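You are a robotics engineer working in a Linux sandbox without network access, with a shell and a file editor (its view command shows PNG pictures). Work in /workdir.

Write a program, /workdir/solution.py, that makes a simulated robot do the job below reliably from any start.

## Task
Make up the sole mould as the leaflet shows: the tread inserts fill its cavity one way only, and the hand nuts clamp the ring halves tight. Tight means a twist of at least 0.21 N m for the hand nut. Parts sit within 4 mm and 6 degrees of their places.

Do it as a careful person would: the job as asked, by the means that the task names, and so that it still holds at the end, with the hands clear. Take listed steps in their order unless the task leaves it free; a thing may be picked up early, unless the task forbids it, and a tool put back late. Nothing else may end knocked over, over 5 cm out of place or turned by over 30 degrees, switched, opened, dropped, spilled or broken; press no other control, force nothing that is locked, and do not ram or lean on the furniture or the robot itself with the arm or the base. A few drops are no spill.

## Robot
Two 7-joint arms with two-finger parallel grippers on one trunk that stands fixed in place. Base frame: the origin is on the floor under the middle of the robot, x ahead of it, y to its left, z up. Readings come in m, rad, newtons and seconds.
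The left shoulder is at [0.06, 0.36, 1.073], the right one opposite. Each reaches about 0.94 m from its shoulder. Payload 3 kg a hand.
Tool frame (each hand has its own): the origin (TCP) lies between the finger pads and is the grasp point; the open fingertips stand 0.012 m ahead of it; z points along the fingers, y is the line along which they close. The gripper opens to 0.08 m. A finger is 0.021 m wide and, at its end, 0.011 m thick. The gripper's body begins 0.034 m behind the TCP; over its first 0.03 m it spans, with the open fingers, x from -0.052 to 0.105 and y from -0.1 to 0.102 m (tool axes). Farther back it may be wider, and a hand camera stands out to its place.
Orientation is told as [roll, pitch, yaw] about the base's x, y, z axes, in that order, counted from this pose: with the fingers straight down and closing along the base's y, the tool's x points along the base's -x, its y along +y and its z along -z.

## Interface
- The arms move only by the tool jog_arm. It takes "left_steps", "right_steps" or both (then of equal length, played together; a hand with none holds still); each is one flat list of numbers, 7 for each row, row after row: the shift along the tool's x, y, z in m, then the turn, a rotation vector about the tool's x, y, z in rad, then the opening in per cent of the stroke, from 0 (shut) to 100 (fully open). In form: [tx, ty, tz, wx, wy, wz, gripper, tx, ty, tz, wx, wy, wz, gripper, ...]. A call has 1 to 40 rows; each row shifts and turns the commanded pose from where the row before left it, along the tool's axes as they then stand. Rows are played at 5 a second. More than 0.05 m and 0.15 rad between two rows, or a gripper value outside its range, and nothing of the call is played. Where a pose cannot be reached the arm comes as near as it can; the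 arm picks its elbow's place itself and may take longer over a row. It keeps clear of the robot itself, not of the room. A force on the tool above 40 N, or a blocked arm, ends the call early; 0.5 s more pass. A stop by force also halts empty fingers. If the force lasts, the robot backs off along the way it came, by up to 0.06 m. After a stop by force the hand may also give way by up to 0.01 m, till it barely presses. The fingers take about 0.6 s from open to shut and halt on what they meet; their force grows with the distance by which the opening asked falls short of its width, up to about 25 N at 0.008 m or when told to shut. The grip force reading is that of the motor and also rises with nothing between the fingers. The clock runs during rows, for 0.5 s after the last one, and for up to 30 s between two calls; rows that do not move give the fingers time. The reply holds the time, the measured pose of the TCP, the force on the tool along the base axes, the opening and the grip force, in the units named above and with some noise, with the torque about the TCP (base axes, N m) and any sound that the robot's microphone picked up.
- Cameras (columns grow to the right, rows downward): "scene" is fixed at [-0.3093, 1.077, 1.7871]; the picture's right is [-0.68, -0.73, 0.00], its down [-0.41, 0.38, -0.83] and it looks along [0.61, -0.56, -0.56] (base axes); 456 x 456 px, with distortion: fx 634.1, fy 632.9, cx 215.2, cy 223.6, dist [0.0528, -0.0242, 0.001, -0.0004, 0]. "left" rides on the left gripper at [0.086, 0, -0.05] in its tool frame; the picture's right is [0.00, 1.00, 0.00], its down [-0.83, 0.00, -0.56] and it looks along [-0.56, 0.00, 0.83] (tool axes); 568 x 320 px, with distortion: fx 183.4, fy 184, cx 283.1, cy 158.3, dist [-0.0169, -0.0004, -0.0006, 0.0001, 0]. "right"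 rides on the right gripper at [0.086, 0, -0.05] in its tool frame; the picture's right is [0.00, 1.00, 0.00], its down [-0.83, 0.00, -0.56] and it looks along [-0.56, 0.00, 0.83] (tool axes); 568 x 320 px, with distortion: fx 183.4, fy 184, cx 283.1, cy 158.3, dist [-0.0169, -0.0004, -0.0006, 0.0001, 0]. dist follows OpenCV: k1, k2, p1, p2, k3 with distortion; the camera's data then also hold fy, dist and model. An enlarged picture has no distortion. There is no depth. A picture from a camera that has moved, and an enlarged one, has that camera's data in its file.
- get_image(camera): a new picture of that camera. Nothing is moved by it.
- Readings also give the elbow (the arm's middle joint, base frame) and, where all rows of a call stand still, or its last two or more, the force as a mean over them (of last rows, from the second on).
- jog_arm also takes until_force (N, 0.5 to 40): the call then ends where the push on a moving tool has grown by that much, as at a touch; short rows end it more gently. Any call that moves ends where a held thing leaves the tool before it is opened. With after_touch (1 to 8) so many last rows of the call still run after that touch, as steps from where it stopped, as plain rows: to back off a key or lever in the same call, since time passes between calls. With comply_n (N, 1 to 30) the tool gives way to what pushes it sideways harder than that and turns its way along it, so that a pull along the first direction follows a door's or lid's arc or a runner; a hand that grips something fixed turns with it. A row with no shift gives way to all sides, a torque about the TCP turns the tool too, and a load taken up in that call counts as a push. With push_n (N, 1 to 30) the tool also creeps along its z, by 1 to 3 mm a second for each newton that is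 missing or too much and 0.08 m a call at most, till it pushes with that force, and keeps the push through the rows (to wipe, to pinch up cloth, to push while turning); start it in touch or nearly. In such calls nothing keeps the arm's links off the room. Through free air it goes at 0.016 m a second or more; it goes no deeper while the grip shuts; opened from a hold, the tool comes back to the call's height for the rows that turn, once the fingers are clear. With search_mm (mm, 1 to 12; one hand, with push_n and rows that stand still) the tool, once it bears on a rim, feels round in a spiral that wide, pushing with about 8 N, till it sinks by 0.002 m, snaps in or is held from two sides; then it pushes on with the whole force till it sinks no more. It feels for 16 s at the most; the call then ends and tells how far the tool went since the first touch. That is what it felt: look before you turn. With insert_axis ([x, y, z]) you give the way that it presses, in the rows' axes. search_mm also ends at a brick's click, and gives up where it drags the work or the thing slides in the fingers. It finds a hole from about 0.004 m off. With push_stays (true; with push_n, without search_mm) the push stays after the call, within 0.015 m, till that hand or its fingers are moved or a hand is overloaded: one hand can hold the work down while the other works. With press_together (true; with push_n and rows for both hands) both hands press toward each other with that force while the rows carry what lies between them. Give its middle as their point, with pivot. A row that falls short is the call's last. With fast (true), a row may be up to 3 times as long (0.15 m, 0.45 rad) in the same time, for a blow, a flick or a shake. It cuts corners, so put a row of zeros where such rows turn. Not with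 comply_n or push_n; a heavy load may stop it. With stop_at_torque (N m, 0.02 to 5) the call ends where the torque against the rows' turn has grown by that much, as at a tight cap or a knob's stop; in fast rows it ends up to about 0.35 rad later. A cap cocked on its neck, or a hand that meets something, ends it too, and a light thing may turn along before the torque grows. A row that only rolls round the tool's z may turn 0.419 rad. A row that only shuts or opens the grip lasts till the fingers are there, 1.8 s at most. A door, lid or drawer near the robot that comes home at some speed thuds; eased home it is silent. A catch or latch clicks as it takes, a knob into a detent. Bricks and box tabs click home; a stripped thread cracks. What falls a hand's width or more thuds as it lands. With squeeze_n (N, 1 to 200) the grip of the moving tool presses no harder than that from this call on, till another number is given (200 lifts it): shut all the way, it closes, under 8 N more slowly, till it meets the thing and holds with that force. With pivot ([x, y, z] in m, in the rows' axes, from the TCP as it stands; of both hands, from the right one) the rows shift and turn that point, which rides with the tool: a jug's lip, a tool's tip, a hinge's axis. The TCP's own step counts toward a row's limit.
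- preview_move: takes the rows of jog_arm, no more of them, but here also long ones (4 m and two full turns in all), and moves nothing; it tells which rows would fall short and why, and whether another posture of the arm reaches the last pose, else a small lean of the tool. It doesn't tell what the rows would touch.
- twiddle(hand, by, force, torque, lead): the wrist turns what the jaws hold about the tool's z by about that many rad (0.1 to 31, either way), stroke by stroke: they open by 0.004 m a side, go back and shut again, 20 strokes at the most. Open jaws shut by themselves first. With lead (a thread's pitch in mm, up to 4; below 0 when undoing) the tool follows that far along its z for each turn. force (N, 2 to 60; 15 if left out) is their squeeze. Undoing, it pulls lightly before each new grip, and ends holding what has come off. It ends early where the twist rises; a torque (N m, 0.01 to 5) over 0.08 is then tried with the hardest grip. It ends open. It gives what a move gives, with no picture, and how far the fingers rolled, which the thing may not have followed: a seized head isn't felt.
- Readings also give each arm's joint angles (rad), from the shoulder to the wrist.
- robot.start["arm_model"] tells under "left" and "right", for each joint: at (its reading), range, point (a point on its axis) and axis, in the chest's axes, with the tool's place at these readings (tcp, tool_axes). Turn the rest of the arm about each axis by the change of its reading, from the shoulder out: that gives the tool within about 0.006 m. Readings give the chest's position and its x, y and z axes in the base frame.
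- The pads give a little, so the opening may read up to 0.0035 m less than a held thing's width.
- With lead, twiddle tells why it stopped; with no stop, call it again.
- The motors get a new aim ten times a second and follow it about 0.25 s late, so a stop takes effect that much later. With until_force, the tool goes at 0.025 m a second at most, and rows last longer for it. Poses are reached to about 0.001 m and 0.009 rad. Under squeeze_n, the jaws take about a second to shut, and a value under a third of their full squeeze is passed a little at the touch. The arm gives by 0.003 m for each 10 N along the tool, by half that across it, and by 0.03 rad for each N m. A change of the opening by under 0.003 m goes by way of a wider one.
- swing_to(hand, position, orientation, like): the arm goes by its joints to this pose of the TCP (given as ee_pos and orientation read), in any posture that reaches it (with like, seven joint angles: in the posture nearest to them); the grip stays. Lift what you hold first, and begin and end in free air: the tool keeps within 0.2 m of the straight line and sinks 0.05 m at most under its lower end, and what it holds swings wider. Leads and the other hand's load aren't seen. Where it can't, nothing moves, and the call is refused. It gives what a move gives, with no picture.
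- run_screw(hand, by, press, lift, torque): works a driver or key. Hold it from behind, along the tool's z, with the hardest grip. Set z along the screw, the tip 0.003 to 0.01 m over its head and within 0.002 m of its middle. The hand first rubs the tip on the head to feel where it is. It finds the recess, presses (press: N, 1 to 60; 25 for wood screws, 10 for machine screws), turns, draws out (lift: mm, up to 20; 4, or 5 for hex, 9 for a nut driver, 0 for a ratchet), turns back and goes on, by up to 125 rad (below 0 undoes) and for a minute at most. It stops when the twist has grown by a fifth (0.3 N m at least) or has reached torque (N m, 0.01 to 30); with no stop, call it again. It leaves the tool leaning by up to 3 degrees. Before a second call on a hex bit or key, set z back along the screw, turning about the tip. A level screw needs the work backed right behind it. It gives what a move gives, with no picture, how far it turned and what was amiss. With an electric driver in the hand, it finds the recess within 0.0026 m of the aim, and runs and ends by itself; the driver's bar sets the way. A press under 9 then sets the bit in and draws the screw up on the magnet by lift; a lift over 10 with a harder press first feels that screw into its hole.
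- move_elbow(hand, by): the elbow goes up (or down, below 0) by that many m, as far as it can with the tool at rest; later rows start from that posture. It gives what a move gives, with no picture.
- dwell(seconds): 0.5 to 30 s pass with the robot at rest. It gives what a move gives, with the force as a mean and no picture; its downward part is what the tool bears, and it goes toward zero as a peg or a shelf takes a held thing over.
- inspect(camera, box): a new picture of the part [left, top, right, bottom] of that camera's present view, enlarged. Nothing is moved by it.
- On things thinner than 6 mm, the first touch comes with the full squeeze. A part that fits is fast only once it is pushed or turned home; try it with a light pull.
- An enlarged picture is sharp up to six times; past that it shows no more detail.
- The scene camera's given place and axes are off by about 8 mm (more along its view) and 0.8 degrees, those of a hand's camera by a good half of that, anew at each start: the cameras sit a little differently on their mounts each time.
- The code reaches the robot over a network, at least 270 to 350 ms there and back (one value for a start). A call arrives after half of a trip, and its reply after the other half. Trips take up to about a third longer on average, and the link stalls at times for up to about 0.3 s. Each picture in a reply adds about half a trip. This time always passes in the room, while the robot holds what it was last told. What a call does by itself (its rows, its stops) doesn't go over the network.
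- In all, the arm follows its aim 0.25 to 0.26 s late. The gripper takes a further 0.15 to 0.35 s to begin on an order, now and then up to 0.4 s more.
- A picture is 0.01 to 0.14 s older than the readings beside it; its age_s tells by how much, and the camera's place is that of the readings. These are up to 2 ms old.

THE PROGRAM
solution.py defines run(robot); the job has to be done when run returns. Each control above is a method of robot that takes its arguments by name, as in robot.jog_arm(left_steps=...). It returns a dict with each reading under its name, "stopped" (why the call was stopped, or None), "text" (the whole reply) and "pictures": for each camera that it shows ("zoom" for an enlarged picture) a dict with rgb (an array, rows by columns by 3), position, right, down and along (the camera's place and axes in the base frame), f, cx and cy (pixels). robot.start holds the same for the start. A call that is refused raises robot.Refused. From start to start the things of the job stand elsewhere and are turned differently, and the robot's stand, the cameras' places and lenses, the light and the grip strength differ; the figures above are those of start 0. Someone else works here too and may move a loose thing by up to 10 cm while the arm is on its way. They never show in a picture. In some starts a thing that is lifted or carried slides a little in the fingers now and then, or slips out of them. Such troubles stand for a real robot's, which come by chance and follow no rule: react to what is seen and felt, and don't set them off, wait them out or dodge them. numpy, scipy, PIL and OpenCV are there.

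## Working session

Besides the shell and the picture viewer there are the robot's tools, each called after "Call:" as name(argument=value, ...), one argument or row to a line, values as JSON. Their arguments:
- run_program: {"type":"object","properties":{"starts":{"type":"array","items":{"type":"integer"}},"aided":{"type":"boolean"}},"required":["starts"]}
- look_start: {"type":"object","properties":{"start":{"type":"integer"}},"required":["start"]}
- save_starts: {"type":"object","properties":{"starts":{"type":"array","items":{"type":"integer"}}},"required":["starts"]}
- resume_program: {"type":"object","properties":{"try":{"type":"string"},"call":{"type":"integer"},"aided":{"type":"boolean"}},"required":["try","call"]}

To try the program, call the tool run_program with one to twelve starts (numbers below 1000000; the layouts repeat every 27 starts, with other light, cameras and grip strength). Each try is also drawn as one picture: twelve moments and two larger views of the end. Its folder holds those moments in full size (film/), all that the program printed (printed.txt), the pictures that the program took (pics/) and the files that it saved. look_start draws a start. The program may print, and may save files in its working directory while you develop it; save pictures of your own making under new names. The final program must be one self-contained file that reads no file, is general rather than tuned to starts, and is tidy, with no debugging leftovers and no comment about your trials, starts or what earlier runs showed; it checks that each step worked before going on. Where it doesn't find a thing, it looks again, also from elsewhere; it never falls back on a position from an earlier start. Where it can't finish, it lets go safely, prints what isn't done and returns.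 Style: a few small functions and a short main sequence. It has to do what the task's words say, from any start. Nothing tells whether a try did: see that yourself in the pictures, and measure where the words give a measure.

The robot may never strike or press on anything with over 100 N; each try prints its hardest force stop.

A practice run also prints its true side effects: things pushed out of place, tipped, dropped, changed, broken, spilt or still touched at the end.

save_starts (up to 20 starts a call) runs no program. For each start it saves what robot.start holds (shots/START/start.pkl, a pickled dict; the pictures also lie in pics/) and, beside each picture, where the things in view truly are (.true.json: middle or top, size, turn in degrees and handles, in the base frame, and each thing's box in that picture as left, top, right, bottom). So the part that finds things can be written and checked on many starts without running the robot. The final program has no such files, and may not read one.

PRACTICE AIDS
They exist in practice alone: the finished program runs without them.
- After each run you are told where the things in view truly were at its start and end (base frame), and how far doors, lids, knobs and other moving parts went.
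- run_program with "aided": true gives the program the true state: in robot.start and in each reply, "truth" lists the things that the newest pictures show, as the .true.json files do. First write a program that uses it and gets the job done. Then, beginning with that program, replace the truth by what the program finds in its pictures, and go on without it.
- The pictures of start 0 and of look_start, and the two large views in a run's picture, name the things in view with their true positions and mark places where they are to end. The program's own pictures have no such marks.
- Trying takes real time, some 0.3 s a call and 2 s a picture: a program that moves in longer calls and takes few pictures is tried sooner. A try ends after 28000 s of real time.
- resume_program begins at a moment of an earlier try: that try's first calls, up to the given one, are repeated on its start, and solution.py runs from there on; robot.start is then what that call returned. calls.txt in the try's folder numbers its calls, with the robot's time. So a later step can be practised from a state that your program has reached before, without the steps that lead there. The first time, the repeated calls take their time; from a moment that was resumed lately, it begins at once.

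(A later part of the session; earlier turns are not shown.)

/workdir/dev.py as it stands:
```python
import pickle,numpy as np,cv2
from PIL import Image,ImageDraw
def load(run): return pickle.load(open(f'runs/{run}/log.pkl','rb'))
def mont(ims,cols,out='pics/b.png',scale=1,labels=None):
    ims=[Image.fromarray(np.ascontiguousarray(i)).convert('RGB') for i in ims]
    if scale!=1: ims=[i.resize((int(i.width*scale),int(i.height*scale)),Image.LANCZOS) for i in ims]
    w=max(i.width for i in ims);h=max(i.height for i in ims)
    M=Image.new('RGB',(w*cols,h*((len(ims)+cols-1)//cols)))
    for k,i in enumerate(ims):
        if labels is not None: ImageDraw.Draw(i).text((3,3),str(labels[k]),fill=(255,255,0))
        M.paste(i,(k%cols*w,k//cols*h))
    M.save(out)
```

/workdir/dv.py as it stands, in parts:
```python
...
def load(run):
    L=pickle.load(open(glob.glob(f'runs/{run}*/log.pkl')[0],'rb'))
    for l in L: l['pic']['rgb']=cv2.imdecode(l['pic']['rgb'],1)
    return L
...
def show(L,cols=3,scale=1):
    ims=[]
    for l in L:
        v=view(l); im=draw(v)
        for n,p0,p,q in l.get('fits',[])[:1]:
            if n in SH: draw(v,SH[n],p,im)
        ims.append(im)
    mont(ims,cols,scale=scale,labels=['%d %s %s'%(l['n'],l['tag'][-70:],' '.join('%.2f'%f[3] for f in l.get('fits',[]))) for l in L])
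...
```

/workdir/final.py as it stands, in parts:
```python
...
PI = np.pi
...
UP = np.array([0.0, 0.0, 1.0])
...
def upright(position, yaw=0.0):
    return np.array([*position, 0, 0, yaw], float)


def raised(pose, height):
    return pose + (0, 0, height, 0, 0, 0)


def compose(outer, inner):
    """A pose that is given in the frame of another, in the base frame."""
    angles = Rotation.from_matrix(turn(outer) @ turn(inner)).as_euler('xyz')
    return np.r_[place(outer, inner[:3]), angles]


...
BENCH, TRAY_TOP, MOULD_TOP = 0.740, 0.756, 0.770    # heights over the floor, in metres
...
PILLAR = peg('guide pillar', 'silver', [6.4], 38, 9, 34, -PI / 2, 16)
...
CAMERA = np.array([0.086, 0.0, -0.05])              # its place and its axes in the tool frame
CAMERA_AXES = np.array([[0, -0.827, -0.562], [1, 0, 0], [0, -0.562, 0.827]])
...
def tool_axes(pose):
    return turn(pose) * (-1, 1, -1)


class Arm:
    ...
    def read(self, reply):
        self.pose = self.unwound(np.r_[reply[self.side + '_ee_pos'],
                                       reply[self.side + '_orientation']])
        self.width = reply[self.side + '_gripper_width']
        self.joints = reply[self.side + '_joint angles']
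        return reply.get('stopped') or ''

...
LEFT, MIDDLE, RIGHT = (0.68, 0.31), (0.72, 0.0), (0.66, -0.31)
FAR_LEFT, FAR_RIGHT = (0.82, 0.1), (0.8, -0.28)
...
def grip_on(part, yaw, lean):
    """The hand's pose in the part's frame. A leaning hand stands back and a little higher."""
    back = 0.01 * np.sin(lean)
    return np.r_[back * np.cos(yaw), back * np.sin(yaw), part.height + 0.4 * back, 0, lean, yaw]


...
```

```bash
cd /workdir && cat > kin.py <<'EOF'
# approximate arm kinematics (development only)
import numpy as np
from scipy.spatial.transform import Rotation as R
from scipy.optimize import least_squares
DH=[(0,0,0),(0,0,-np.pi/2),(0,0.316,np.pi/2),(0.0825,0,np.pi/2),(-0.0825,0.384,-np.pi/2),(0,0,np.pi/2),(0.088,0,np.pi/2)]
LO=np.array([-2.86,-1.73,-2.86,0.1,-2.86,-0.576,-3.65]);HI=np.array([2.86,1.73,2.86,3.03,2.86,3.12,2.08])
def fk(j,sign):
    q=np.array([1,1,1,-1,1,-1,1])*j+np.array([0,0,0,0,0,np.pi,np.pi])
    T=np.eye(4); T[:3,3]=(0.06,0.36*sign,1.073); Ts=[]
    for (a,d,al),t in zip(DH,q):
        ca,sa,ct,st=np.cos(al),np.sin(al),np.cos(t),np.sin(t)
        T=T@np.array([[ct,-st,0,a],[st*ca,ct*ca,-sa,-d*sa],[st*sa,ct*sa,ca,d*ca],[0,0,0,1]]); Ts.append(T)
    E=np.eye(4); E[2,3]=0.207
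    return T@E,Ts
def ik(pose,sign,j3=0,j0=None):
    axes=R.from_euler('xyz',pose[3:]).as_matrix()*(-1,1,-1)
    def res(j):
        T=fk(j,sign)[0]
        return np.r_[(T[:3,3]-pose[:3])*10,R.from_matrix(axes.T@T[:3,:3]).as_rotvec(),0.03*(j[2]-j3)]
    best=None
    for j7 in (-2.8,-0.8,1.2):
        r=least_squares(res,np.array([0,0.7,j3,1.5,0,0.8,j7]),bounds=(LO,HI))
        if best is None or r.cost<best.cost: best=r
    return best.x,np.linalg.norm(best.fun[:6])
if __name__=='__main__':
    for j,sg in (([0.103,-0.166,0.098,2.457,0.021,0.85,0.185],1),([0.237,-0.127,0.099,2.323,0.016,0.944,0.328],-1)):
        print(fk(np.array(j),sg)[0].round(3))
EOF
python3 kin.py; cat > t22.py <<'EOF'
exec(open('final.py').read())
import kin
np.set_printoptions(precision=2,suppress=True,linewidth=200)
def aim(sign,point,d,lean,yaw=PI,above=False):
    pose=np.array([0,0,0,0,lean,-sign*yaw],float)
    pose[:3]=np.array(point)-tool_axes(pose)@(CAMERA+CAMERA_AXES[:,2]*d*(not above))+UP*d*above
    return pose
for sign,name,pt,d in [(1,'LEFT',(*LEFT,BENCH),.36),(1,'MIDDLE',(*MIDDLE,BENCH),.39),(1,'FARLEFT',(*FAR_LEFT,BENCH),.36),(-1,'RIGHT',(*RIGHT,BENCH),.25),(-1,'RIGHT',(*RIGHT,BENCH),.36),(-1,'FAR_RIGHT',(*FAR_RIGHT,BENCH),.36),(-1,'FAR_RIGHT',(*FAR_RIGHT,BENCH),.25),
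   (-1,'plug',(0.638,-0.312,0.778),.14),(-1,'pillar',(0.698,-0.25,0.782),.14),(-1,'hole',(0.63,-0.125,0.79),.14),(-1,'hole',(0.75,0.125,0.79),.14),(-1,'hole',(0.63,0.125,0.79),.14),(1,'stereo',(0.69,0.15,0.77),.17),(1,'stereo',(0.69,-0.15,0.77),.17),(1,'stereo',(0.62,0.4,0.77),.17),(1,'stereo',(0.89,0.1,0.77),.17)]:
    for lean in (0.6,0.4,0.3,0.2):
        p=aim(sign,pt,d,lean,above=True); j,e=kin.ik(p,sign); print(name,pt,d,lean,j,'%.2f'%e if e>0.01 else '')
EOF
python3 t22.py
```

```text
[[-1.    -0.001 -0.     0.511]
 [-0.001  1.    -0.     0.452]
 [ 0.    -0.    -1.     1.   ]
 [ 0.     0.     0.     1.   ]]
[[-1.000e+00  2.000e-03  1.000e-03  5.220e-01]
 [ 2.000e-03  1.000e+00  1.000e-03 -1.980e-01]
 [-1.000e-03  1.000e-03 -1.000e+00  1.032e+00]
 [ 0.000e+00  0.000e+00  0.000e+00  1.000e+00]]
LEFT (0.68, 0.31, 0.74) 0.36 0.6 [-0.04  0.03  0.    2.45  0.35  0.07 -3.53] 
LEFT (0.68, 0.31, 0.74) 0.36 0.4 [-0.09 -0.03 -0.    2.39  0.09  0.39 -3.31] 
LEFT (0.68, 0.31, 0.74) 0.36 0.3 [-0.09 -0.05 -0.    2.34  0.05  0.55 -3.28] 
LEFT (0.68, 0.31, 0.74) 0.36 0.2 [-0.09 -0.05  0.    2.28  0.03  0.7  -3.26] 
MIDDLE (0.72, 0.0, 0.74) 0.39 0.6 [-0.51  0.34 -0.04  1.85  0.67  0.52  2.08] 
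MIDDLE (0.72, 0.0, 0.74) 0.39 0.4 [-1.25  0.43  0.76  1.8  -0.12  0.68 -3.65] 
MIDDLE (0.72, 0.0, 0.74) 0.39 0.3 [-1.13  0.39  0.63  1.74 -0.1   0.82 -3.65] 
MIDDLE (0.72, 0.0, 0.74) 0.39 0.2 [-0.99  0.38  0.48  1.67 -0.09  0.96 -3.65] 
FARLEFT (0.82, 0.1, 0.74) 0.36 0.6 [-0.69  0.54  0.38  1.73  0.11  0.36 -3.65] 
FARLEFT (0.82, 0.1, 0.74) 0.36 0.4 [-0.42  0.49  0.06  1.64  0.19  0.65 -3.65] 
FARLEFT (0.82, 0.1, 0.74) 0.36 0.3 [-0.38  0.49  0.    1.58  0.15  0.8  -3.61] 
FARLEFT (0.82, 0.1, 0.74) 0.36 0.2 [-0.38  0.51  0.    1.5   0.09  0.95 -3.56] 
RIGHT (0.66, -0.31, 0.74) 0.25 0.6 [ 0.2   0.28 -0.    2.51  0.44 -0.26 -3.41] 
RIGHT (0.66, -0.31, 0.74) 0.25 0.4 [ 0.06  0.16  0.    2.5  -0.27  0.08 -2.82] 
RIGHT (0.66, -0.31, 0.74) 0.25 0.3 [ 0.09  0.13  0.    2.47 -0.11  0.24 -2.96] 
RIGHT (0.66, -0.31, 0.74) 0.25 0.2 [ 0.09  0.1   0.    2.43 -0.05  0.41 -3.  ] 
RIGHT (0.66, -0.31, 0.74) 0.36 0.6 [ 0.04 -0.02  0.    2.51 -0.39  0.06 -2.72] 
RIGHT (0.66, -0.31, 0.74) 0.36 0.4 [ 0.09 -0.09  0.    2.46 -0.1   0.37 -2.97] 
RIGHT (0.66, -0.31, 0.74) 0.36 0.3 [ 0.1  -0.1   0.    2.41 -0.06  0.54 -3.  ] 
RIGHT (0.66, -0.31, 0.74) 0.36 0.2 [ 0.1  -0.1   0.    2.35 -0.03  0.69 -3.02] 
FAR_RIGHT (0.8, -0.28, 0.74) 0.36 0.6 [ 0.1   0.34  0.    2.01 -0.27  0.21 -2.79] 
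FAR_RIGHT (0.8, -0.28, 0.74) 0.36 0.4 [ 0.12  0.3   0.    1.94 -0.1   0.51 -2.95] 
FAR_RIGHT (0.8, -0.28, 0.74) 0.36 0.3 [ 0.12  0.29  0.    1.89 -0.06  0.66 -2.98] 
FAR_RIGHT (0.8, -0.28, 0.74) 0.36 0.2 [ 0.12  0.3   0.    1.82 -0.03  0.82 -3.  ] 
FAR_RIGHT (0.8, -0.28, 0.74) 0.25 0.6 [ 0.04  0.55 -0.    1.96 -0.72  0.03 -2.39] 
FAR_RIGHT (0.8, -0.28, 0.74) 0.25 0.4 [ 0.11  0.48  0.    1.98 -0.15  0.28 -2.89] 
FAR_RIGHT (0.8, -0.28, 0.74) 0.25 0.3 [ 0.12  0.46  0.    1.95 -0.08  0.44 -2.95] 
FAR_RIGHT (0.8, -0.28, 0.74) 0.25 0.2 [ 0.12  0.45  0.    1.9  -0.04  0.59 -2.99] 
plug (0.638, -0.312, 0.778) 0.14 0.6 [ 0.03  0.44  0.    2.13 -2.71  0.04 -0.41] 
plug (0.638, -0.312, 0.778) 0.14 0.4 [-0.08  0.36  0.    2.4  -1.27 -0.03 -1.95] 
plug (0.638, -0.312, 0.778) 0.14 0.3 [ 0.04  0.28  0.    2.52 -0.33  0.04 -2.77] 
plug (0.638, -0.312, 0.778) 0.14 0.2 [ 0.09  0.24  0.    2.51 -0.09  0.2  -2.97] 
pillar (0.698, -0.25, 0.782) 0.14 0.6 [ 0.06  0.54  0.    2.02 -2.01  0.04 -1.08] 
pillar (0.698, -0.25, 0.782) 0.14 0.4 [ 0.1   0.44  0.    2.26 -0.77  0.05 -2.28] 
pillar (0.698, -0.25, 0.782) 0.14 0.3 [ 0.16  0.4   0.    2.29 -0.3   0.16 -2.69] 
pillar (0.698, -0.25, 0.782) 0.14 0.2 [ 0.19  0.37  0.    2.27 -0.12  0.31 -2.84] 
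hole (0.63, -0.125, 0.79) 0.14 0.6 [ 0.34  0.43 -0.    2.18 -1.79  0.19 -1.06] 
hole (0.63, -0.125, 0.79) 0.14 0.4 [ 0.35  0.37  0.    2.31 -1.    0.16 -1.82] 
hole (0.63, -0.125, 0.79) 0.14 0.3 [ 0.53  0.62 -0.    1.73  2.85 -0.56  0.76] 
hole (0.63, -0.125, 0.79) 0.14 0.2 [ 0.43  0.3   0.    2.35 -0.26  0.33 -2.46] 
hole (0.75, 0.125, 0.79) 0.14 0.6 [ 0.66  0.96  0.    1.33 -0.81  0.5  -1.83] 
hole (0.75, 0.125, 0.79) 0.14 0.4 [ 0.68  0.92  0.    1.33 -0.44  0.62 -2.14] 
hole (0.75, 0.125, 0.79) 0.14 0.3 [ 0.69  0.91  0.    1.3  -0.29  0.72 -2.26] 
hole (0.75, 0.125, 0.79) 0.14 0.2 [ 0.69  0.91  0.    1.25 -0.17  0.83 -2.35] 
hole (0.63, 0.125, 0.79) 0.14 0.6 [ 0.76  0.71  0.    1.74 -1.07  0.46 -1.46] 
hole (0.63, 0.125, 0.79) 0.14 0.4 [ 0.78  0.66  0.    1.77 -0.62  0.49 -1.85] 
hole (0.63, 0.125, 0.79) 0.14 0.3 [ 0.79  0.65  0.    1.77 -0.41  0.55 -2.02] 
hole (0.63, 0.125, 0.79) 0.14 0.2 [ 0.79  0.64  0.    1.74 -0.24  0.63 -2.16] 
stereo (0.69, 0.15, 0.77) 0.17 0.6 [-0.58  0.64  0.    1.88 -1.86 -0.33 -1.76] 
stereo (0.69, 0.15, 0.77) 0.17 0.4 [-0.21  0.43 -0.09  2.19  0.82  0.2   2.08] 
stereo (0.69, 0.15, 0.77) 0.17 0.3 [-0.57  0.4   0.21  2.23  0.13  0.24 -3.65] 
stereo (0.69, 0.15, 0.77) 0.17 0.2 [-0.39  0.37  0.02  2.19  0.16  0.4  -3.65] 
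stereo (0.69, -0.15, 0.77) 0.17 0.6 [-0.74  0.85 -0.    1.48  0.89  0.51  1.68] 
stereo (0.69, -0.15, 0.77) 0.17 0.4 [-0.76  0.81 -0.    1.49  0.49  0.6   2.01] 
stereo (0.69, -0.15, 0.77) 0.17 0.3 [-0.67  0.8  -0.11  1.46  0.45  0.7   2.08] 
stereo (0.69, -0.15, 0.77) 0.17 0.2 [-0.51  0.83 -0.34  1.41  0.53  0.84  2.08] 
stereo (0.62, 0.4, 0.77) 0.17 0.6 [ 0.13  0.37 -0.    2.62  0.17 -0.45 -3.19] 
stereo (0.62, 0.4, 0.77) 0.17 0.4 [-0.09  0.25  0.    2.51 -1.08 -0.04 -2.14] 
stereo (0.62, 0.4, 0.77) 0.17 0.3 [ 0.05  0.18  0.    2.6  -0.22  0.06 -2.87] 
stereo (0.62, 0.4, 0.77) 0.17 0.2 [ 0.08  0.14  0.    2.57 -0.07  0.23 -3.  ] 
stereo (0.89, 0.1, 0.77) 0.17 0.6 [-0.52  1.    0.27  1.35  0.08  0.26 -3.65] 
stereo (0.89, 0.1, 0.77) 0.17 0.4 [-0.36  0.94  0.03  1.3   0.22  0.53 -3.65] 
stereo (0.89, 0.1, 0.77) 0.17 0.3 [-0.34  0.93  0.    1.26  0.16  0.68 -3.59] 
stereo (0.89, 0.1, 0.77) 0.17 0.2 [-0.34  0.94  0.    1.18  0.09  0.83 -3.54] 
```

```bash
cd /workdir && cat >> kin.py <<'EOF'
_ik=ik
def ik(pose,sign,j3=0):
    p=np.array(pose,float)
    if sign>0: p=p*(1,-1,1,-1,1,-1)
    return _ik(p,-1,j3)
EOF
cat > t22.py <<'EOF'
exec(open('final.py').read())
import kin
np.set_printoptions(precision=2,suppress=True,linewidth=200)
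def stretch(pose,sign):
    fingers = tool_axes(pose)[:, 2]
    wrist = pose[:3] - 0.207 * fingers - np.array([0.06,0.36*sign,1.073])
    return np.hypot(wrist @ fingers, np.linalg.norm(np.cross(wrist, fingers)) - 0.088)
for off in (0,0.35,0.52,0.79,1.05):
  for lean in (0,0.1,0.2,0.3,0.4):
    g=grip_on(PILLAR,-PI/2+off,lean)
    h=compose(upright((0.75,0.125,0.754),-PI/2),g); r=compose(upright((0.698,-0.25,0.744),-PI/2),g); r2=compose(upright((0.698,-0.38,0.744),-PI/2),g)
    print(off,lean,'%.3f %.3f'%(stretch(h,-1),stretch(raised(h,0.05),-1)),kin.ik(h,-1)[0],kin.ik(r,-1)[0],kin.ik(r2,-1)[0])
EOF
python3 t22.py; grep -h "pick:guide" runs/027_start1[014]/trace.txt
```

```text
0 0 0.759 0.756 [ 0.61  1.45  0.    0.47 -0.    1.06 -2.53] [ 0.17  0.73  0.    1.8  -0.    0.61 -2.97] [-0.03  0.71  0.    1.84 -0.    0.59 -3.17]
0 0.1 0.743 0.739 [ 0.64  1.45 -0.04  0.47 -0.02  1.04 -2.5 ] [ 0.17  0.71  0.    1.89 -0.04  0.45 -2.94] [-0.03  0.69  0.    1.93  0.01  0.43 -3.18]
0 0.2 0.728 0.723 [ 0.65  1.45 -0.06  0.47 -0.07  1.02 -2.46] [ 0.17  0.69  0.    1.96 -0.11  0.3  -2.87] [-0.03  0.67  0.    2.    0.02  0.27 -3.19]
0 0.3 0.714 0.708 [ 0.64  1.33  0.    0.7  -0.23  0.88 -2.37] [ 0.15  0.69  0.    2.01 -0.29  0.15 -2.71] [-0.02  0.67  0.    2.06  0.07  0.11 -3.23]
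0 0.4 0.702 0.695 [ 0.64  1.24  0.    0.9  -0.37  0.71 -2.25] [ 0.09  0.7  -0.    2.01 -0.78  0.05 -2.28] [ 0.03  0.68  0.    2.09  0.45 -0.03 -3.56]
0.35 0 0.759 0.756 [ 0.61  1.45  0.    0.47 -0.    1.06 -2.88] [ 0.17  0.73  0.    1.8  -0.    0.61 -3.32] [-0.03  0.71  0.    1.84 -0.    0.59 -3.52]
0.35 0.1 0.740 0.736 [ 0.62  1.45 -0.02  0.47 -0.01  1.04 -2.87] [ 0.17  0.71  0.    1.89  0.04  0.45 -3.36] [-0.03  0.69  0.    1.92  0.09  0.44 -3.6 ]
0.35 0.2 0.722 0.717 [ 0.63  1.45 -0.02  0.47 -0.05  1.02 -2.84] [ 0.17  0.69  0.    1.96  0.12  0.3  -3.43] [-0.1   0.67  0.07  1.99  0.11  0.3  -3.65]
0.35 0.3 0.706 0.700 [ 0.62  1.26  0.    0.85 -0.12  0.74 -2.79] [ 0.2   0.69  0.    2.01  0.3   0.15 -3.59] [ 0.2   0.69 -0.19  1.98  0.83  0.27  2.08]
0.35 0.4 0.692 0.685 [ 0.62  1.19  0.    1.02 -0.2   0.55 -2.72] [ 0.09  0.69  0.11  2.06  0.32 -0.   -3.65] [ 0.04  0.68 -0.    2.    0.99  0.14  1.87]
0.52 0 0.759 0.756 [ 0.61  1.45  0.    0.47 -0.    1.06 -3.05] [ 0.17  0.73  0.    1.8  -0.    0.61 -3.49] [-0.09  0.71  0.06  1.84 -0.07  0.59 -3.65]
0.52 0.1 0.739 0.735 [ 0.62  1.45 -0.01  0.47 -0.    1.04 -3.04] [ 0.17  0.71  0.    1.88  0.08  0.46 -3.56] [-0.2   0.7   0.16  1.91 -0.11  0.46 -3.65]
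0.52 0.2 0.721 0.716 [ 0.62  1.45 -0.    0.47 -0.02  1.01 -3.04] [ 0.15  0.69  0.03  1.95  0.17  0.32 -3.65] [ 0.23  0.7  -0.25  1.94  0.66  0.41  2.08]
0.52 0.3 0.704 0.698 [ 0.62  1.25  0.    0.88 -0.04  0.72 -3.02] [ 0.02  0.69  0.15  2.01  0.11  0.17 -3.65] [-0.    0.67 -0.    1.99  0.61  0.26  2.04]
0.52 0.4 0.690 0.683 [ 0.62  1.18  0.    1.04 -0.08  0.52 -2.99] [ 0.24  0.7  -0.    1.98  0.93  0.13  1.96] [ 0.02  0.67 -0.    1.99  0.99  0.23  1.7 ]
0.79 0 0.759 0.756 [ 0.61  1.45 -0.    0.47  0.    1.06 -3.32] [ 0.03  0.74  0.15  1.8  -0.18  0.62 -3.65] [ 0.28  0.75 -0.32  1.83  0.38  0.62  2.08]
0.79 0.1 0.740 0.735 [ 0.61  1.45  0.01  0.47  0.01  1.04 -3.33] [-0.09  0.73  0.25  1.87 -0.22  0.49 -3.65] [ 0.08  0.7  -0.12  1.89  0.31  0.5   2.08]
0.79 0.2 0.721 0.716 [ 0.6   1.45  0.01  0.47  0.03  1.01 -3.34] [ 0.34  0.71 -0.17  1.91  0.55  0.42  2.08] [-0.03  0.68 -0.    1.94  0.37  0.41  1.98]
0.79 0.3 0.705 0.699 [ 0.61  1.25  0.    0.87  0.08  0.73 -3.38] [ 0.19  0.69 -0.    1.95  0.6   0.3   1.98] [-0.03  0.68 -0.    1.96  0.64  0.37  1.74]
0.79 0.4 0.691 0.683 [ 0.61  1.19  0.    1.03  0.14  0.53 -3.43] [ 0.2   0.69 -0.    1.95  0.94  0.27  1.67] [-0.03  0.68 -0.    1.96  0.92  0.36  1.48]
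1.05 0 0.759 0.756 [ 0.61  1.45  0.    0.47 -0.    1.06 -3.58] [ 0.41  0.75 -0.25  1.8   0.29  0.63  2.08] [-0.03  0.71 -0.    1.84  0.    0.59  2.06]
1.05 0.1 0.741 0.737 [ 0.6   1.45  0.03  0.47  0.01  1.04 -3.6 ] [ 0.21  0.72 -0.05  1.85  0.22  0.52  2.08] [-0.04  0.7  -0.    1.88  0.18  0.52  1.9 ]
1.05 0.2 0.724 0.719 [ 0.59  1.45  0.04  0.47  0.06  1.02 -3.63] [ 0.16  0.7  -0.    1.89  0.37  0.44  1.93] [-0.05  0.69 -0.    1.9   0.39  0.49  1.71]
1.05 0.3 0.709 0.703 [ 0.52  1.29  0.14  0.8   0.01  0.79 -3.65] [ 0.17  0.7  -0.    1.91  0.61  0.41  1.71] [-0.05  0.69 -0.    1.91  0.61  0.48  1.51]
1.05 0.4 0.696 0.689 [ 0.43  1.23  0.27  0.98 -0.08  0.6  -3.65] [ 0.17  0.69 -0.    1.92  0.87  0.41  1.47] [-0.06  0.69 -0.    1.91  0.82  0.5   1.31]
 474   852         pick:guide pillar grip (0.0 -5.1 34.3 | 0.0 22.9 -90.0) short -1.3 w 8.2 askew 0.00
 510   912         pick:guide pillar grip (0.0 1.1 32.3 | 0.0 0.0 -90.0) short -1.7 w 8.9 askew 0.00
 554   979         pick:guide pillar grip (0.0 3.6 33.6 | 0.0 0.0 -90.0) short -0.4 w 8.5 askew 0.00
 602  1052         pick:guide pillar grip (-0.0 -1.7 32.9 | 0.0 0.0 -90.0) short -1.1 w 8.6 askew 0.00
 458   869         pick:guide pillar grip (0.0 -3.7 32.2 | -0.0 22.9 -90.0) short -3.4 w 8.5 askew 0.00
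 488   923         pick:guide pillar grip (0.0 1.0 33.2 | 0.0 0.0 -90.0) short -0.8 w 8.8 askew 0.00
 524   985         pick:guide pillar grip (0.0 1.0 32.9 | 0.0 0.0 -90.0) short -1.1 w 8.4 askew 0.00
 565  1052         pick:guide pillar grip (0.0 -1.6 32.9 | 0.0 0.0 -90.0) short -1.1 w 8.7 askew 0.00
 479   879         pick:guide pillar grip (-0.0 -3.6 35.5 | 0.0 22.9 -90.0) short -0.1 w 8.4 askew 0.00
 519   945         pick:guide pillar grip (0.0 -1.7 33.4 | 0.0 0.0 -90.0) short -0.6 w 8.7 askew 0.00
 555  1006         pick:guide pillar grip (-0.0 -2.6 32.3 | 0.0 0.0 -90.0) short -1.7 w 8.7 askew 0.00
 595  1066         pick:guide pillar grip (0.0 -2.0 34.1 | 0.0 0.0 -90.0) short 0.1 w 8.6 askew 0.00
```

```bash
cd /workdir && grep -H -A2 "slipped" runs/0[012]*/trace.txt | grep -v "^--" | cut -c1-330 | sed 's/runs\///; s/\/trace.txt//' | grep -v locate | head -60
```

```text
023_start3:  78   135         lower TROUBLE it slipped out of the fingers (692.2 96.6 811.0 | -0.2 -0.1 0.1) w 0.3
023_start3-  84   145         examine_plate:heel tip insert 0.28
023_start3-  85   145         examine_plate:heel tip insert 0.25
027_start12: 267   512         lower:near toe insert TROUBLE it slipped out of the fingers (711.7 347.6 845.1 | -0.1 0.1 -60.8) w 0.0
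027_start12- 278   526    SLIP [('toe insert', [0.708, 0.348, 0.75], -150.0, 0)]
027_start12: 421   808         pick:far ball insert TROUBLE it slipped out of the fingers (700.2 322.0 782.6 | 0.3 0.2 -14.8) w 0.1
027_start12- 433   825    SLIP [('ball insert', [0.7, 0.321, 0.75], -13.0, 0)]
027_start12: 960  1884         lower:red ring half TROUBLE it slipped out of the fingers (790.2 -106.9 850.4 | 0.3 11.6 180.9) w 0.0
027_start12- 971  1897    SLIP [('guide pillar', [0.75, -0.125, 0.773], -90.0, 0), ('ring half', [0.608, 0.002, 0.785], 6.0, 11)]
027_start12:1104  2175         lower:hand nut TROUBLE it slipped out of the fingers (749.9 49.4 846.7 | 0.5 0.4 90.1) w 0.0
027_start12-1115  2188    SLIP [('heel insert', [0.69, 0.064, 0.77], -90.0, 0), ('waist insert', [0.69, 0.02, 0.77], -90.0, 0), ('size plug', [0.689, 0.03, 0.771], -91.0, 0), ('guide pillar', [0.751, 0.125, 0.773], -83.0, 3), ('ring half', [0.268, 0.123, 0.008], -85.0, 164), ('ring half', [0.729, 0.0, 0.785], -90.
027_start12-1121  2195         look_near:hand nut None []
027_start7: 295   535         pick:far tread insert TROUBLE it slipped out of the fingers (808.2 270.0 780.4 | 0.1 -0.1 -202.3) w 0.0
027_start7- 307   552    SLIP [('tread insert', [0.805, 0.272, 0.75], 163.0, 0)]
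027_start7: 329   608         lower:far tread insert TROUBLE it slipped out of the fingers (765.2 112.1 845.7 | 0.5 -0.5 -146.3) w 0.2
027_start7- 340   621    SLIP []
027_start9: 154   295         lower:waist insert TROUBLE it slipped out of the fingers (677.9 136.6 845.0 | 0.1 0.1 1.9) w 0.0
027_start9- 165   311    SLIP [('heel tip insert', [0.691, 0.1, 0.77], -90.0, 0)]
027_start9: 745  1392         pick:red ring half TROUBLE it slipped out of the fingers (895.9 -278.8 789.7 | -0.2 22.9 160.0) w 0.0
027_start9- 756  1405    SLIP [('guide pillar', [0.63, 0.125, 0.773], -90.0, 3), ('guide pillar', [0.63, -0.125, 0.773], -91.0, 3), ('ring half', [0.884, -0.257, 0.755], -110.0, 0)]
```

```bash
cd /workdir && grep -H -E "twist |pick:hand|TROUBLE.*(tight)" runs/027*/trace.txt | sed 's/runs\///; s/\/trace.txt//; s/\] chest pos.*fingers rolled/ rolled/; s/stopped:.*//' | cut -c1-150 | head -90
```

```text
027_start10: 708  1233         pick:hand nut grip (1.6 0.0 18.7 | 0.0 0.0 180.0) short -2.3 w 28.9 askew 0.00
027_start10: 719  1445    !! 
027_start10: 719  1445           twist True(746.2 46.1 805.2 | -0.1 -0.9 47.7) chest position: [0.0002, 0.0001, 1.0733] chest axes: [[1.0, 0.0, 0.0], 
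027_start10: 719  1445         screw_down TROUBLE it did not run down and tighten (746.2 46.1 805.2 | -0.1 -0.9 47.7) w 44.6
027_start10: 740  1499         pick:hand nut grip (-1.1 0.0 20.9 | 0.0 0.0 180.0) short -0.1 w 28.8 askew 0.00
027_start10: 786  1607         pick:hand nut grip (-0.3 0.0 19.5 | 0.0 0.0 180.0) short -1.5 w 28.3 askew 0.00
027_start10: 832  1713         pick:hand nut grip (1.3 0.0 19.0 | 0.0 0.0 180.0) short -2.0 w 28.4 askew 0.00
027_start10: 886  1827         pick:hand nut grip (2.0 0.0 19.7 | 0.0 0.0 180.0) short -1.3 w 28.6 askew 0.00
027_start10: 940  1939         pick:hand nut grip (1.0 -0.0 19.1 | 0.0 0.0 180.0) short -1.9 w 28.2 askew 0.00
027_start10: 986  2043         pick:hand nut grip (1.5 0.0 19.9 | 0.0 0.0 180.0) short -1.1 w 29.0 askew 0.00
027_start10:1040  2155         pick:hand nut grip (-1.8 0.0 20.5 | 0.0 0.0 180.0) short -0.5 w 28.3 askew 0.00
027_start10:1083  2242         pick:hand nut grip (1.7 0.0 20.6 | 0.0 0.0 180.0) short -0.4 w 28.7 askew 0.00
027_start10:1102  2435    !! 
027_start10:1102  2435           twist True(635.0 44.6 803.9 | 0.5 -0.3 57.4)4 rolled: 3.77 strokes: 4 
027_start10:1104  2501    !! 
027_start10:1104  2501           twist True(634.5 45.0 807.1 | 0.3 -0.7 77.6) rolled: 10.14 strokes: 7 
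027_start11: 669  1238         pick:hand nut grip (1.0 0.0 19.3 | 0.0 0.0 180.0) short -1.7 w 29.0 askew 0.00
027_start11: 688  1436    !! 
027_start11: 688  1436           twist True(747.4 45.0 803.2 | -0.1 -0.5 17.7)chest position: [-0.0001, -0.0006, 1.0725] chest axes: [[1.0, 0.0, 0.0],
027_start11: 690  1469    !! 
027_start11: 690  1469           twist True(745.0 45.3 804.3 | -0.4 -0.1 19.3)chest position: [-0.0001, -0.0006, 1.0725] chest axes: [[1.0, 0.0, 0.0],
027_start11: 705  1499         pick:hand nut grip (-0.5 0.0 20.3 | 0.0 0.0 180.0) short -0.7 w 28.6 askew 0.00
027_start11: 720  1706    !! 
027_start11: 720  1706           twist True(633.4 44.9 802.7 | -0.1 -1.3 59.9)chest position: [-0.0001, -0.0006, 1.0725] chest axes: [[1.0, 0.0, 0.0],
027_start11: 723  1842    !! 
027_start11: 723  1842           twist True(633.3 44.9 805.7 | 0.1 -0.7 1.1)hest position: [-0.0001, -0.0006, 1.0725] chest axes: [[1.0, 0.0, 0.0], [0
027_start12:1085  2144         pick:hand nut grip (-2.0 0.0 19.4 | 0.0 0.0 180.0) short -1.6 w 28.6 askew 0.00
027_start12:1134  2232         pick:hand nut grip (-1.1 0.0 19.7 | 0.0 0.0 180.0) short -1.3 w 28.9 askew 0.00
027_start12:1187  2341         pick:hand nut grip (-0.7 0.0 20.5 | 0.0 0.0 180.0) short -0.5 w 28.7 askew 0.00
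027_start12:1241  2449         pick:hand nut grip (-0.1 0.0 21.3 | 0.0 0.0 180.0) short 0.3 w 28.6 askew 0.00
027_start12:1295  2560         pick:hand nut grip (-0.1 0.0 20.2 | 0.0 0.0 180.0) short -0.8 w 28.5 askew 0.00
027_start12:1344  2672         pick:hand nut grip (1.1 0.0 20.1 | 0.0 0.0 180.0) short -0.9 w 29.0 askew 0.00
027_start12:1390  2775         pick:hand nut grip (-0.5 0.0 20.1 | 0.0 0.0 180.0) short -0.9 w 29.1 askew 0.00
027_start12:1436  2879         pick:hand nut grip (0.3 0.0 19.0 | 0.0 0.0 180.0) short -2.0 w 29.2 askew 0.00
027_start12:1487  2974         pick:hand nut grip (-0.1 0.0 20.7 | 0.0 0.0 180.0) short -0.3 w 28.8 askew 0.00
027_start12:1506  3166    !! 
027_start12:1506  3166           twist True(633.6 44.6 804.2 | -0.4 -0.9 78.9) chest position: [-0.0005, 0.0006, 1.0726] chest axes: [[1.0, 0.0, 0.0],
027_start12:1508  3196    !! 
027_start12:1508  3196           twist True(633.8 44.8 804.4 | -0.1 -0.8 78.5) chest position: [-0.0005, 0.0006, 1.0726] chest axes: [[1.0, 0.0, 0.0],
027_start13: 901  1843         pick:hand nut grip (0.2 0.0 19.2 | 0.0 0.0 180.0) short -1.8 w 28.6 askew 0.00
027_start13: 916  2037    !! 
027_start13: 916  2037           twist True(746.8 44.4 801.9 | 0.0 0.6 16.8)9 rolled: 4.677 strokes: 4 
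027_start13: 918  2068    !! 
027_start13: 918  2068           twist True(746.4 46.0 805.2 | 0.2 0.6 41.4)2 rolled: 2.705 strokes: 4 
027_start13: 933  2098         pick:hand nut grip (-1.3 0.0 17.2 | 0.0 0.0 180.0) short -3.8 w 28.6 askew 0.00
027_start13: 944  2286    !! 
027_start13: 944  2286           twist True(633.7 44.1 799.6 | -0.2 0.1 89.6)2 rolled: 3.211 strokes: 4 
027_start13: 946  2332    !! 
027_start13: 946  2332           twist True(633.8 44.6 807.2 | -0.2 -0.2 80.2)46 rolled: 6.37 strokes: 5 
027_start14: 699  1243         pick:hand nut grip (-0.9 0.0 19.9 | 0.0 0.0 180.0) short -1.1 w 28.8 askew 0.00
027_start14: 720  1486    !! 
027_start14: 720  1486           twist True(745.7 45.8 804.6 | 0.3 0.9 50.9)chest position: [-0.0001, 0.0002, 1.0742] chest axes: [[1.0, 0.0, 0.0], [0
027_start14: 723  1592    !! 
027_start14: 723  1592           twist True(746.4 44.6 805.6 | 0.2 0.8 45.5) chest position: [-0.0001, 0.0002, 1.0742] chest axes: [[1.0, 0.0, 0.0], [
027_start14: 738  1622         pick:hand nut grip (0.4 0.0 17.8 | 0.0 0.0 180.0) short -3.2 w 28.2 askew 0.00
027_start14: 750  1852    !! 
027_start14: 750  1852           twist True(634.9 45.1 800.0 | -0.1 0.5 37.8)chest position: [-0.0001, 0.0002, 1.0742] chest axes: [[1.0, 0.0, 0.0], [
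027_start14: 752  1900    !! 
027_start14: 752  1900           twist True(634.6 45.2 803.8 | 0.1 0.7 -14.2) chest position: [-0.0001, 0.0002, 1.0742] chest axes: [[1.0, 0.0, 0.0], 
027_start2: 714  1258         pick:hand nut grip (-0.4 0.0 20.0 | 0.0 0.0 180.0) short -1.0 w 29.0 askew 0.00
027_start2: 725  1446    !! 
027_start2: 725  1446           twist True(745.7 45.4 806.0 | -0.2 -0.6 120.2) rolled: 3.648 strokes: 5 
027_start2: 725  1446         screw_down TROUBLE it did not run down and tighten (745.7 45.4 806.0 | -0.2 -0.6 120.2) w 44.2
027_start2: 746  1498         pick:hand nut grip (0.3 0.0 21.7 | 0.0 0.0 180.0) short 0.7 w 28.5 askew 0.00
027_start2: 792  1604         pick:hand nut grip (0.8 0.0 18.4 | 0.0 0.0 180.0) short -2.6 w 28.3 askew 0.00
027_start2: 830  1702         pick:hand nut grip (0.0 0.0 19.8 | 0.0 0.0 180.0) short -1.2 w 28.6 askew 0.00
027_start2: 880  1811         pick:hand nut grip (0.8 -0.0 20.1 | 0.0 0.0 180.0) short -0.9 w 28.2 askew 0.00
027_start2: 922  1910         pick:hand nut grip (0.0 0.0 18.0 | 0.0 0.0 180.0) short -3.0 w 28.6 askew 0.00
027_start2: 964  2007         pick:hand nut grip (-1.0 0.0 20.7 | 0.0 0.0 180.0) short -0.3 w 28.6 askew 0.00
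027_start2:1010  2109         pick:hand nut grip (0.1 0.0 20.9 | 0.0 0.0 180.0) short -0.1 w 28.5 askew 0.00
027_start2:1049  2191         pick:hand nut grip (-0.1 0.0 18.3 | 0.0 0.0 180.0) short -2.7 w 28.8 askew 0.00
027_start2:1070  2400    !! 
027_start2:1070  2400           twist True(635.2 44.4 802.7 | -0.1 0.0 6.8) rolled: 7.889 strokes: 5 
027_start2:1073  2511    !! 
027_start2:1073  2511           twist True(633.7 45.3 807.1 | 0.6 -0.1 4.5) rolled: 7.889 strokes: 5 
027_start3: 991  1602         pick:hand nut grip (0.1 0.0 20.8 | 0.0 0.0 180.0) short -0.2 w 28.9 askew 0.00
027_start3:1010  1797    !! 
027_start3:1010  1797           twist True(746.2 45.8 804.6 | 0.2 0.7 32.1) rolled: 4.311 strokes: 4 
027_start3:1012  1840    !! 
027_start3:1012  1840           twist True(746.0 43.8 806.5 | 0.1 -0.1 91.1) rolled: 5.166 strokes: 5 
027_start3:1031  1874         pick:hand nut grip (1.1 0.0 19.1 | 0.0 0.0 180.0) short -1.9 w 29.1 askew 0.00
027_start3:1047  2138    !! 
027_start3:1047  2138           twist True(634.1 45.6 803.5 | -0.5 -0.6 93.7) rolled: 6.353 strokes: 5 
027_start3:1049  2183    !! 
027_start3:1049  2183           twist True(635.6 46.4 806.1 | 0.0 -0.6 -21.2) rolled: 8.255 strokes: 5 
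027_start7:1359  2364         pick:hand nut grip (-0.4 0.0 18.1 | 0.0 0.0 180.0) short -2.9 w 28.2 askew 0.00
027_start7:1375  2577    !! 
027_start7:1375  2577           twist True(745.4 44.6 803.8 | -0.3 -1.6 220.1) rolled: 6.999 strokes: 7 
027_start7:1377  2594    !! 
027_start7:1377  2594           twist True(746.0 45.3 805.1 | 0.3 -1.5 188.0) rolled: 0.506 strokes: 2 
```

```bash
cd /workdir && grep -n -E "ring|!!" runs/027_start12/trace.txt | cut -c1-260 | sed -n 1,70p
```

```text
54: 312   607    !! the left tool went since the first touch: [-0.0011, 0.0007, -0.0087]
55: 312   607    !! stopped in row 12 (left hand): it sank and bears again, or is held from two sides; the commanded pose is now the measured one
71: 382   738    !! the left tool went since the first touch: [-0.0011, 0.0003, -0.0084]
72: 382   738    !! stopped in row 12 (left hand): it sank and bears again, or is held from two sides; the commanded pose is now the measured one
91: 471   908    !! the left tool went since the first touch: [-0.0085, 0.0029, -0.0051]
98: 508   986    !! the left tool went since the first touch: [-0.0007, -0.0005, -0.008]
99: 508   986    !! stopped in row 12 (left hand): it sank and bears again, or is held from two sides; the commanded pose is now the measured one
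156: 764  1412         examine_plate:blue ring half 0.98
157: 764  1412       find:blue ring half (859.8 20.2 740.0 | 0.0 0.0 -70.2) [([0.881, 0.045, 0.755], -70.0, 0)]
158: 767  1417           locate blue ring half (1.3 -0.4 0.0 | 0.0 0.0 -0.1) q 0.74
159: 772  1430         pick:blue ring half grip (0.0 -5.7 28.3 | 0.0 34.4 -90.0) short 4.6 w 51.5 askew -0.30
160: 783  1451    !! the left tool went since the first touch: [-0.0079, -0.0024, -0.0125]
161: 783  1451    !! stopped in row 12 (left hand): it sank and bears again, or is held from two sides; the commanded pose is now the measured one
162: 791  1460         locate blue ring half (-3.5 -1.5 -0.4 | -2.6 -0.2 0.5) q 0.25
163: 791  1460       sits:blue ring half False [([0.616, 0.009, 0.787], 1.0, 11)]
164: 797  1467         look_near:blue ring half None [([0.616, 0.009, 0.787], 1.0, 11)]
165: 806  1511       find:blue ring half None [([0.616, 0.009, 0.787], 1.0, 11)]
166: 812  1519         locate blue ring half (-4.0 -1.0 3.2 | -8.9 -0.0 0.2) q 0.31
167: 812  1519       sits:blue ring half False [([0.616, 0.009, 0.787], 1.0, 11)]
168: 818  1526         look_near:blue ring half None [([0.616, 0.009, 0.787], 1.0, 11)]
169: 827  1570       find:blue ring half None [([0.616, 0.009, 0.787], 1.0, 11)]
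170: 827  1570    SKIPPED lost twice blue ring half
171: 833  1579         examine_plate:red ring half 0.80
172: 833  1579       find:red ring half (881.9 -298.1 740.0 | 0.0 0.0 -82.4) [([0.858, -0.288, 0.755], -82.0, 0)]
173: 836  1587           locate red ring half (-1.2 -2.2 0.0 | 0.0 0.0 -0.3) q 0.60
174: 841  1599         pick:red ring half grip (0.0 -2.2 26.8 | 0.0 11.5 -90.0) short 4.5 w 51.8 askew 0.00
175: 860  1644    !! the right tool went since the first touch: [0.0007, 0.0021, 0.0005]
176: 879  1675       bring:red ring half TROUBLE it did not go in, and is back where it was (876.4 -300.6 820.1 | 0.0 11.5 187.4) w 57.5
177: 887  1686         locate red ring half (3.4 1.7 -1.4 | -3.6 -0.8 -0.0) q 0.27
178: 887  1686       sits:red ring half False [([0.858, -0.288, 0.755], -85.0, 0)]
179: 893  1695         look_near:red ring half (883.0 -299.7 740.0 | 0.0 0.0 -84.7) [([0.858, -0.288, 0.755], -85.0, 0)]
180: 893  1695       find:red ring half (883.0 -299.7 740.0 | 0.0 0.0 -84.7) [([0.858, -0.288, 0.755], -85.0, 0)]
181: 896  1728           locate red ring half (-1.6 -1.4 0.0 | 0.0 0.0 -0.0) q 0.63
182: 901  1741         pick:red ring half grip (0.0 -1.1 27.6 | 0.0 11.5 -90.0) short 5.3 w 51.7 askew 0.00
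183: 916  1779    !! the right tool went since the first touch: [-0.0021, 0.0029, -0.0005]
184: 936  1812       bring:red ring half TROUBLE it did not go in, and is back where it was (880.4 -302.1 812.0 | 0.1 10.9 185.0) w 57.5
185: 944  1825         locate red ring half (4.8 2.7 0.7 | 7.0 -0.6 0.0) q 0.26
186: 944  1825       sits:red ring half False [([0.859, -0.287, 0.755], -87.0, 0)]
187: 950  1834         look_near:red ring half (881.8 -301.2 740.0 | 0.0 0.0 -87.4) [([0.859, -0.287, 0.755], -87.0, 0)]
188: 950  1834       find:red ring half (881.8 -301.2 740.0 | 0.0 0.0 -87.4) [([0.859, -0.287, 0.755], -87.0, 0)]
189: 953  1867           locate red ring half (-0.1 -0.3 0.0 | 0.0 0.0 -0.0) q 0.63
190: 958  1880         pick:red ring half grip (-0.0 -2.4 27.4 | 0.0 11.5 -90.0) short 5.1 w 51.8 askew 0.00
191: 960  1884    !! stopped in row 11 (right hand): the held thing left the tool; the commanded pose is now the measured one
192: 960  1884         lower:red ring half TROUBLE it slipped out of the fingers (790.2 -106.9 850.4 | 0.3 11.6 180.9) w 0.0
193: 971  1897    SLIP [('guide pillar', [0.75, -0.125, 0.773], -90.0, 0), ('ring half', [0.608, 0.002, 0.785], 6.0, 11)]
194: 977  1905         locate red ring half (-0.5 4.8 -3.8 | 3.2 -0.6 -5.9) q 0.00
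195: 977  1905       sits:red ring half False [([0.816, -0.186, 0.755], -89.0, 0)]
196: 983  1913         look_near:red ring half None [([0.816, -0.186, 0.755], -89.0, 0)]
197: 987  1947         examine_plate:red ring half 0.90
198: 987  1947       find:red ring half (837.2 -199.9 740.0 | 0.0 0.0 -88.9) [([0.816, -0.186, 0.755], -89.0, 0)]
199: 990  1953           locate red ring half (1.1 -1.3 0.0 | 0.0 0.0 -0.2) q 0.65
200: 995  1965         pick:red ring half grip (-0.0 1.0 26.1 | 0.0 5.7 -90.0) short 4.2 w 51.5 askew 0.00
201:1010  1996    !! the right tool went since the first touch: [-0.0005, 0.0006, -0.0109]
202:1010  1996    !! stopped in row 12 (right hand): it sank and bears again, or is held from two sides; the commanded pose is now the measured one
203:1029  2025       bring:red ring half TROUBLE it did not go in, and is back where it was (840.1 -200.8 820.2 | 0.1 5.8 180.7) w 57.6
204:1037  2034         locate red ring half (4.4 0.5 -0.3 | -1.5 -1.3 -0.1) q 0.23
205:1037  2034       sits:red ring half False [([0.817, -0.186, 0.755], -91.0, 0)]
206:1043  2042         look_near:red ring half (838.7 -200.8 740.0 | 0.0 0.0 -91.0) [([0.817, -0.186, 0.755], -91.0, 0)]
207:1043  2042       find:red ring half (838.7 -200.8 740.0 | 0.0 0.0 -91.0) [([0.817, -0.186, 0.755], -91.0, 0)]
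208:1046  2075           locate red ring half (1.0 0.7 0.0 | 0.0 0.0 0.1) q 0.49
209:1051  2088         pick:red ring half grip (0.0 -0.2 25.3 | 0.0 5.7 -90.0) short 3.5 w 51.7 askew 0.00
210:1052  2089    !! heard: thud, thud
211:1072  2118         locate red ring half (1.7 -0.3 1.1 | -0.1 0.2 -0.2) q 0.86
212:1072  2118       sits:red ring half True [([0.729, 0.0, 0.785], -90.0, 0)]
213:1072  2118     put:red ring half DONE
217:1103  2173    !! the right tool went since the first touch: [0.0, 0.0, -0.0005]
218:1103  2173    !! stopped in row 12 (right hand): it sank and bears again, or is held from two sides; the commanded pose is now the measured one
219:1104  2175    !! stopped in row 1 (right hand): the held thing left the tool; the commanded pose is now the measured one
221:1115  2188    SLIP [('heel insert', [0.69, 0.064, 0.77], -90.0, 0), ('waist insert', [0.69, 0.02, 0.77], -90.0, 0), ('size plug', [0.689, 0.03, 0.771], -91.0, 0), ('guide pillar', [0.751, 0.125, 0.773], -83.0, 3), ('ring half', [0.268, 0.123, 0.008], -85.0
226:1152  2273    !! the right tool went since the first touch: [0.0, -0.0031, 0.0]
```

```bash
cd /workdir && cat > t23.py <<'EOF'
from dv import *
S=[]
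for r in ('027_start12','027_start11','027_start9','027_start8'):
    L=load(r); s=[l for l in L if 'inhand' in l['tag']]; print(r,[(l['n'],l['tag'][:30]) for l in s]); S+=s[:2]
L=load('027_start12'); S+=[l for l in L if l['n']==767]
show(S,3)
EOF
python3 t23.py
```

```text
027_start12 [(780, 'put:blue ring half > bring:blu'), (857, 'put:red ring half > bring:red '), (876, 'put:red ring half > bring:red '), (913, 'put:red ring half > bring:red '), (932, 'put:red ring half > bring:red '), (1007, 'put:red ring half > bring:red '), (1026, 'put:red ring half > bring:red '), (1063, 'put:red ring half > bring:red ')]
027_start11 [(608, 'put:blue ring half > bring:blu'), (647, 'put:red ring half > bring:red ')]
027_start9 [(722, 'put:blue ring half > bring:blu'), (784, 'put:red ring half > bring:red ')]
027_start8 [(655, 'put:blue ring half > bring:blu'), (666, 'put:blue ring half > bring:blu'), (703, 'put:blue ring half > bring:blu'), (722, 'put:blue ring half > bring:blu'), (763, 'put:blue ring half > bring:blu'), (804, 'put:blue ring half > bring:blu'), (835, 'put:red ring half > bring:red ')]
```

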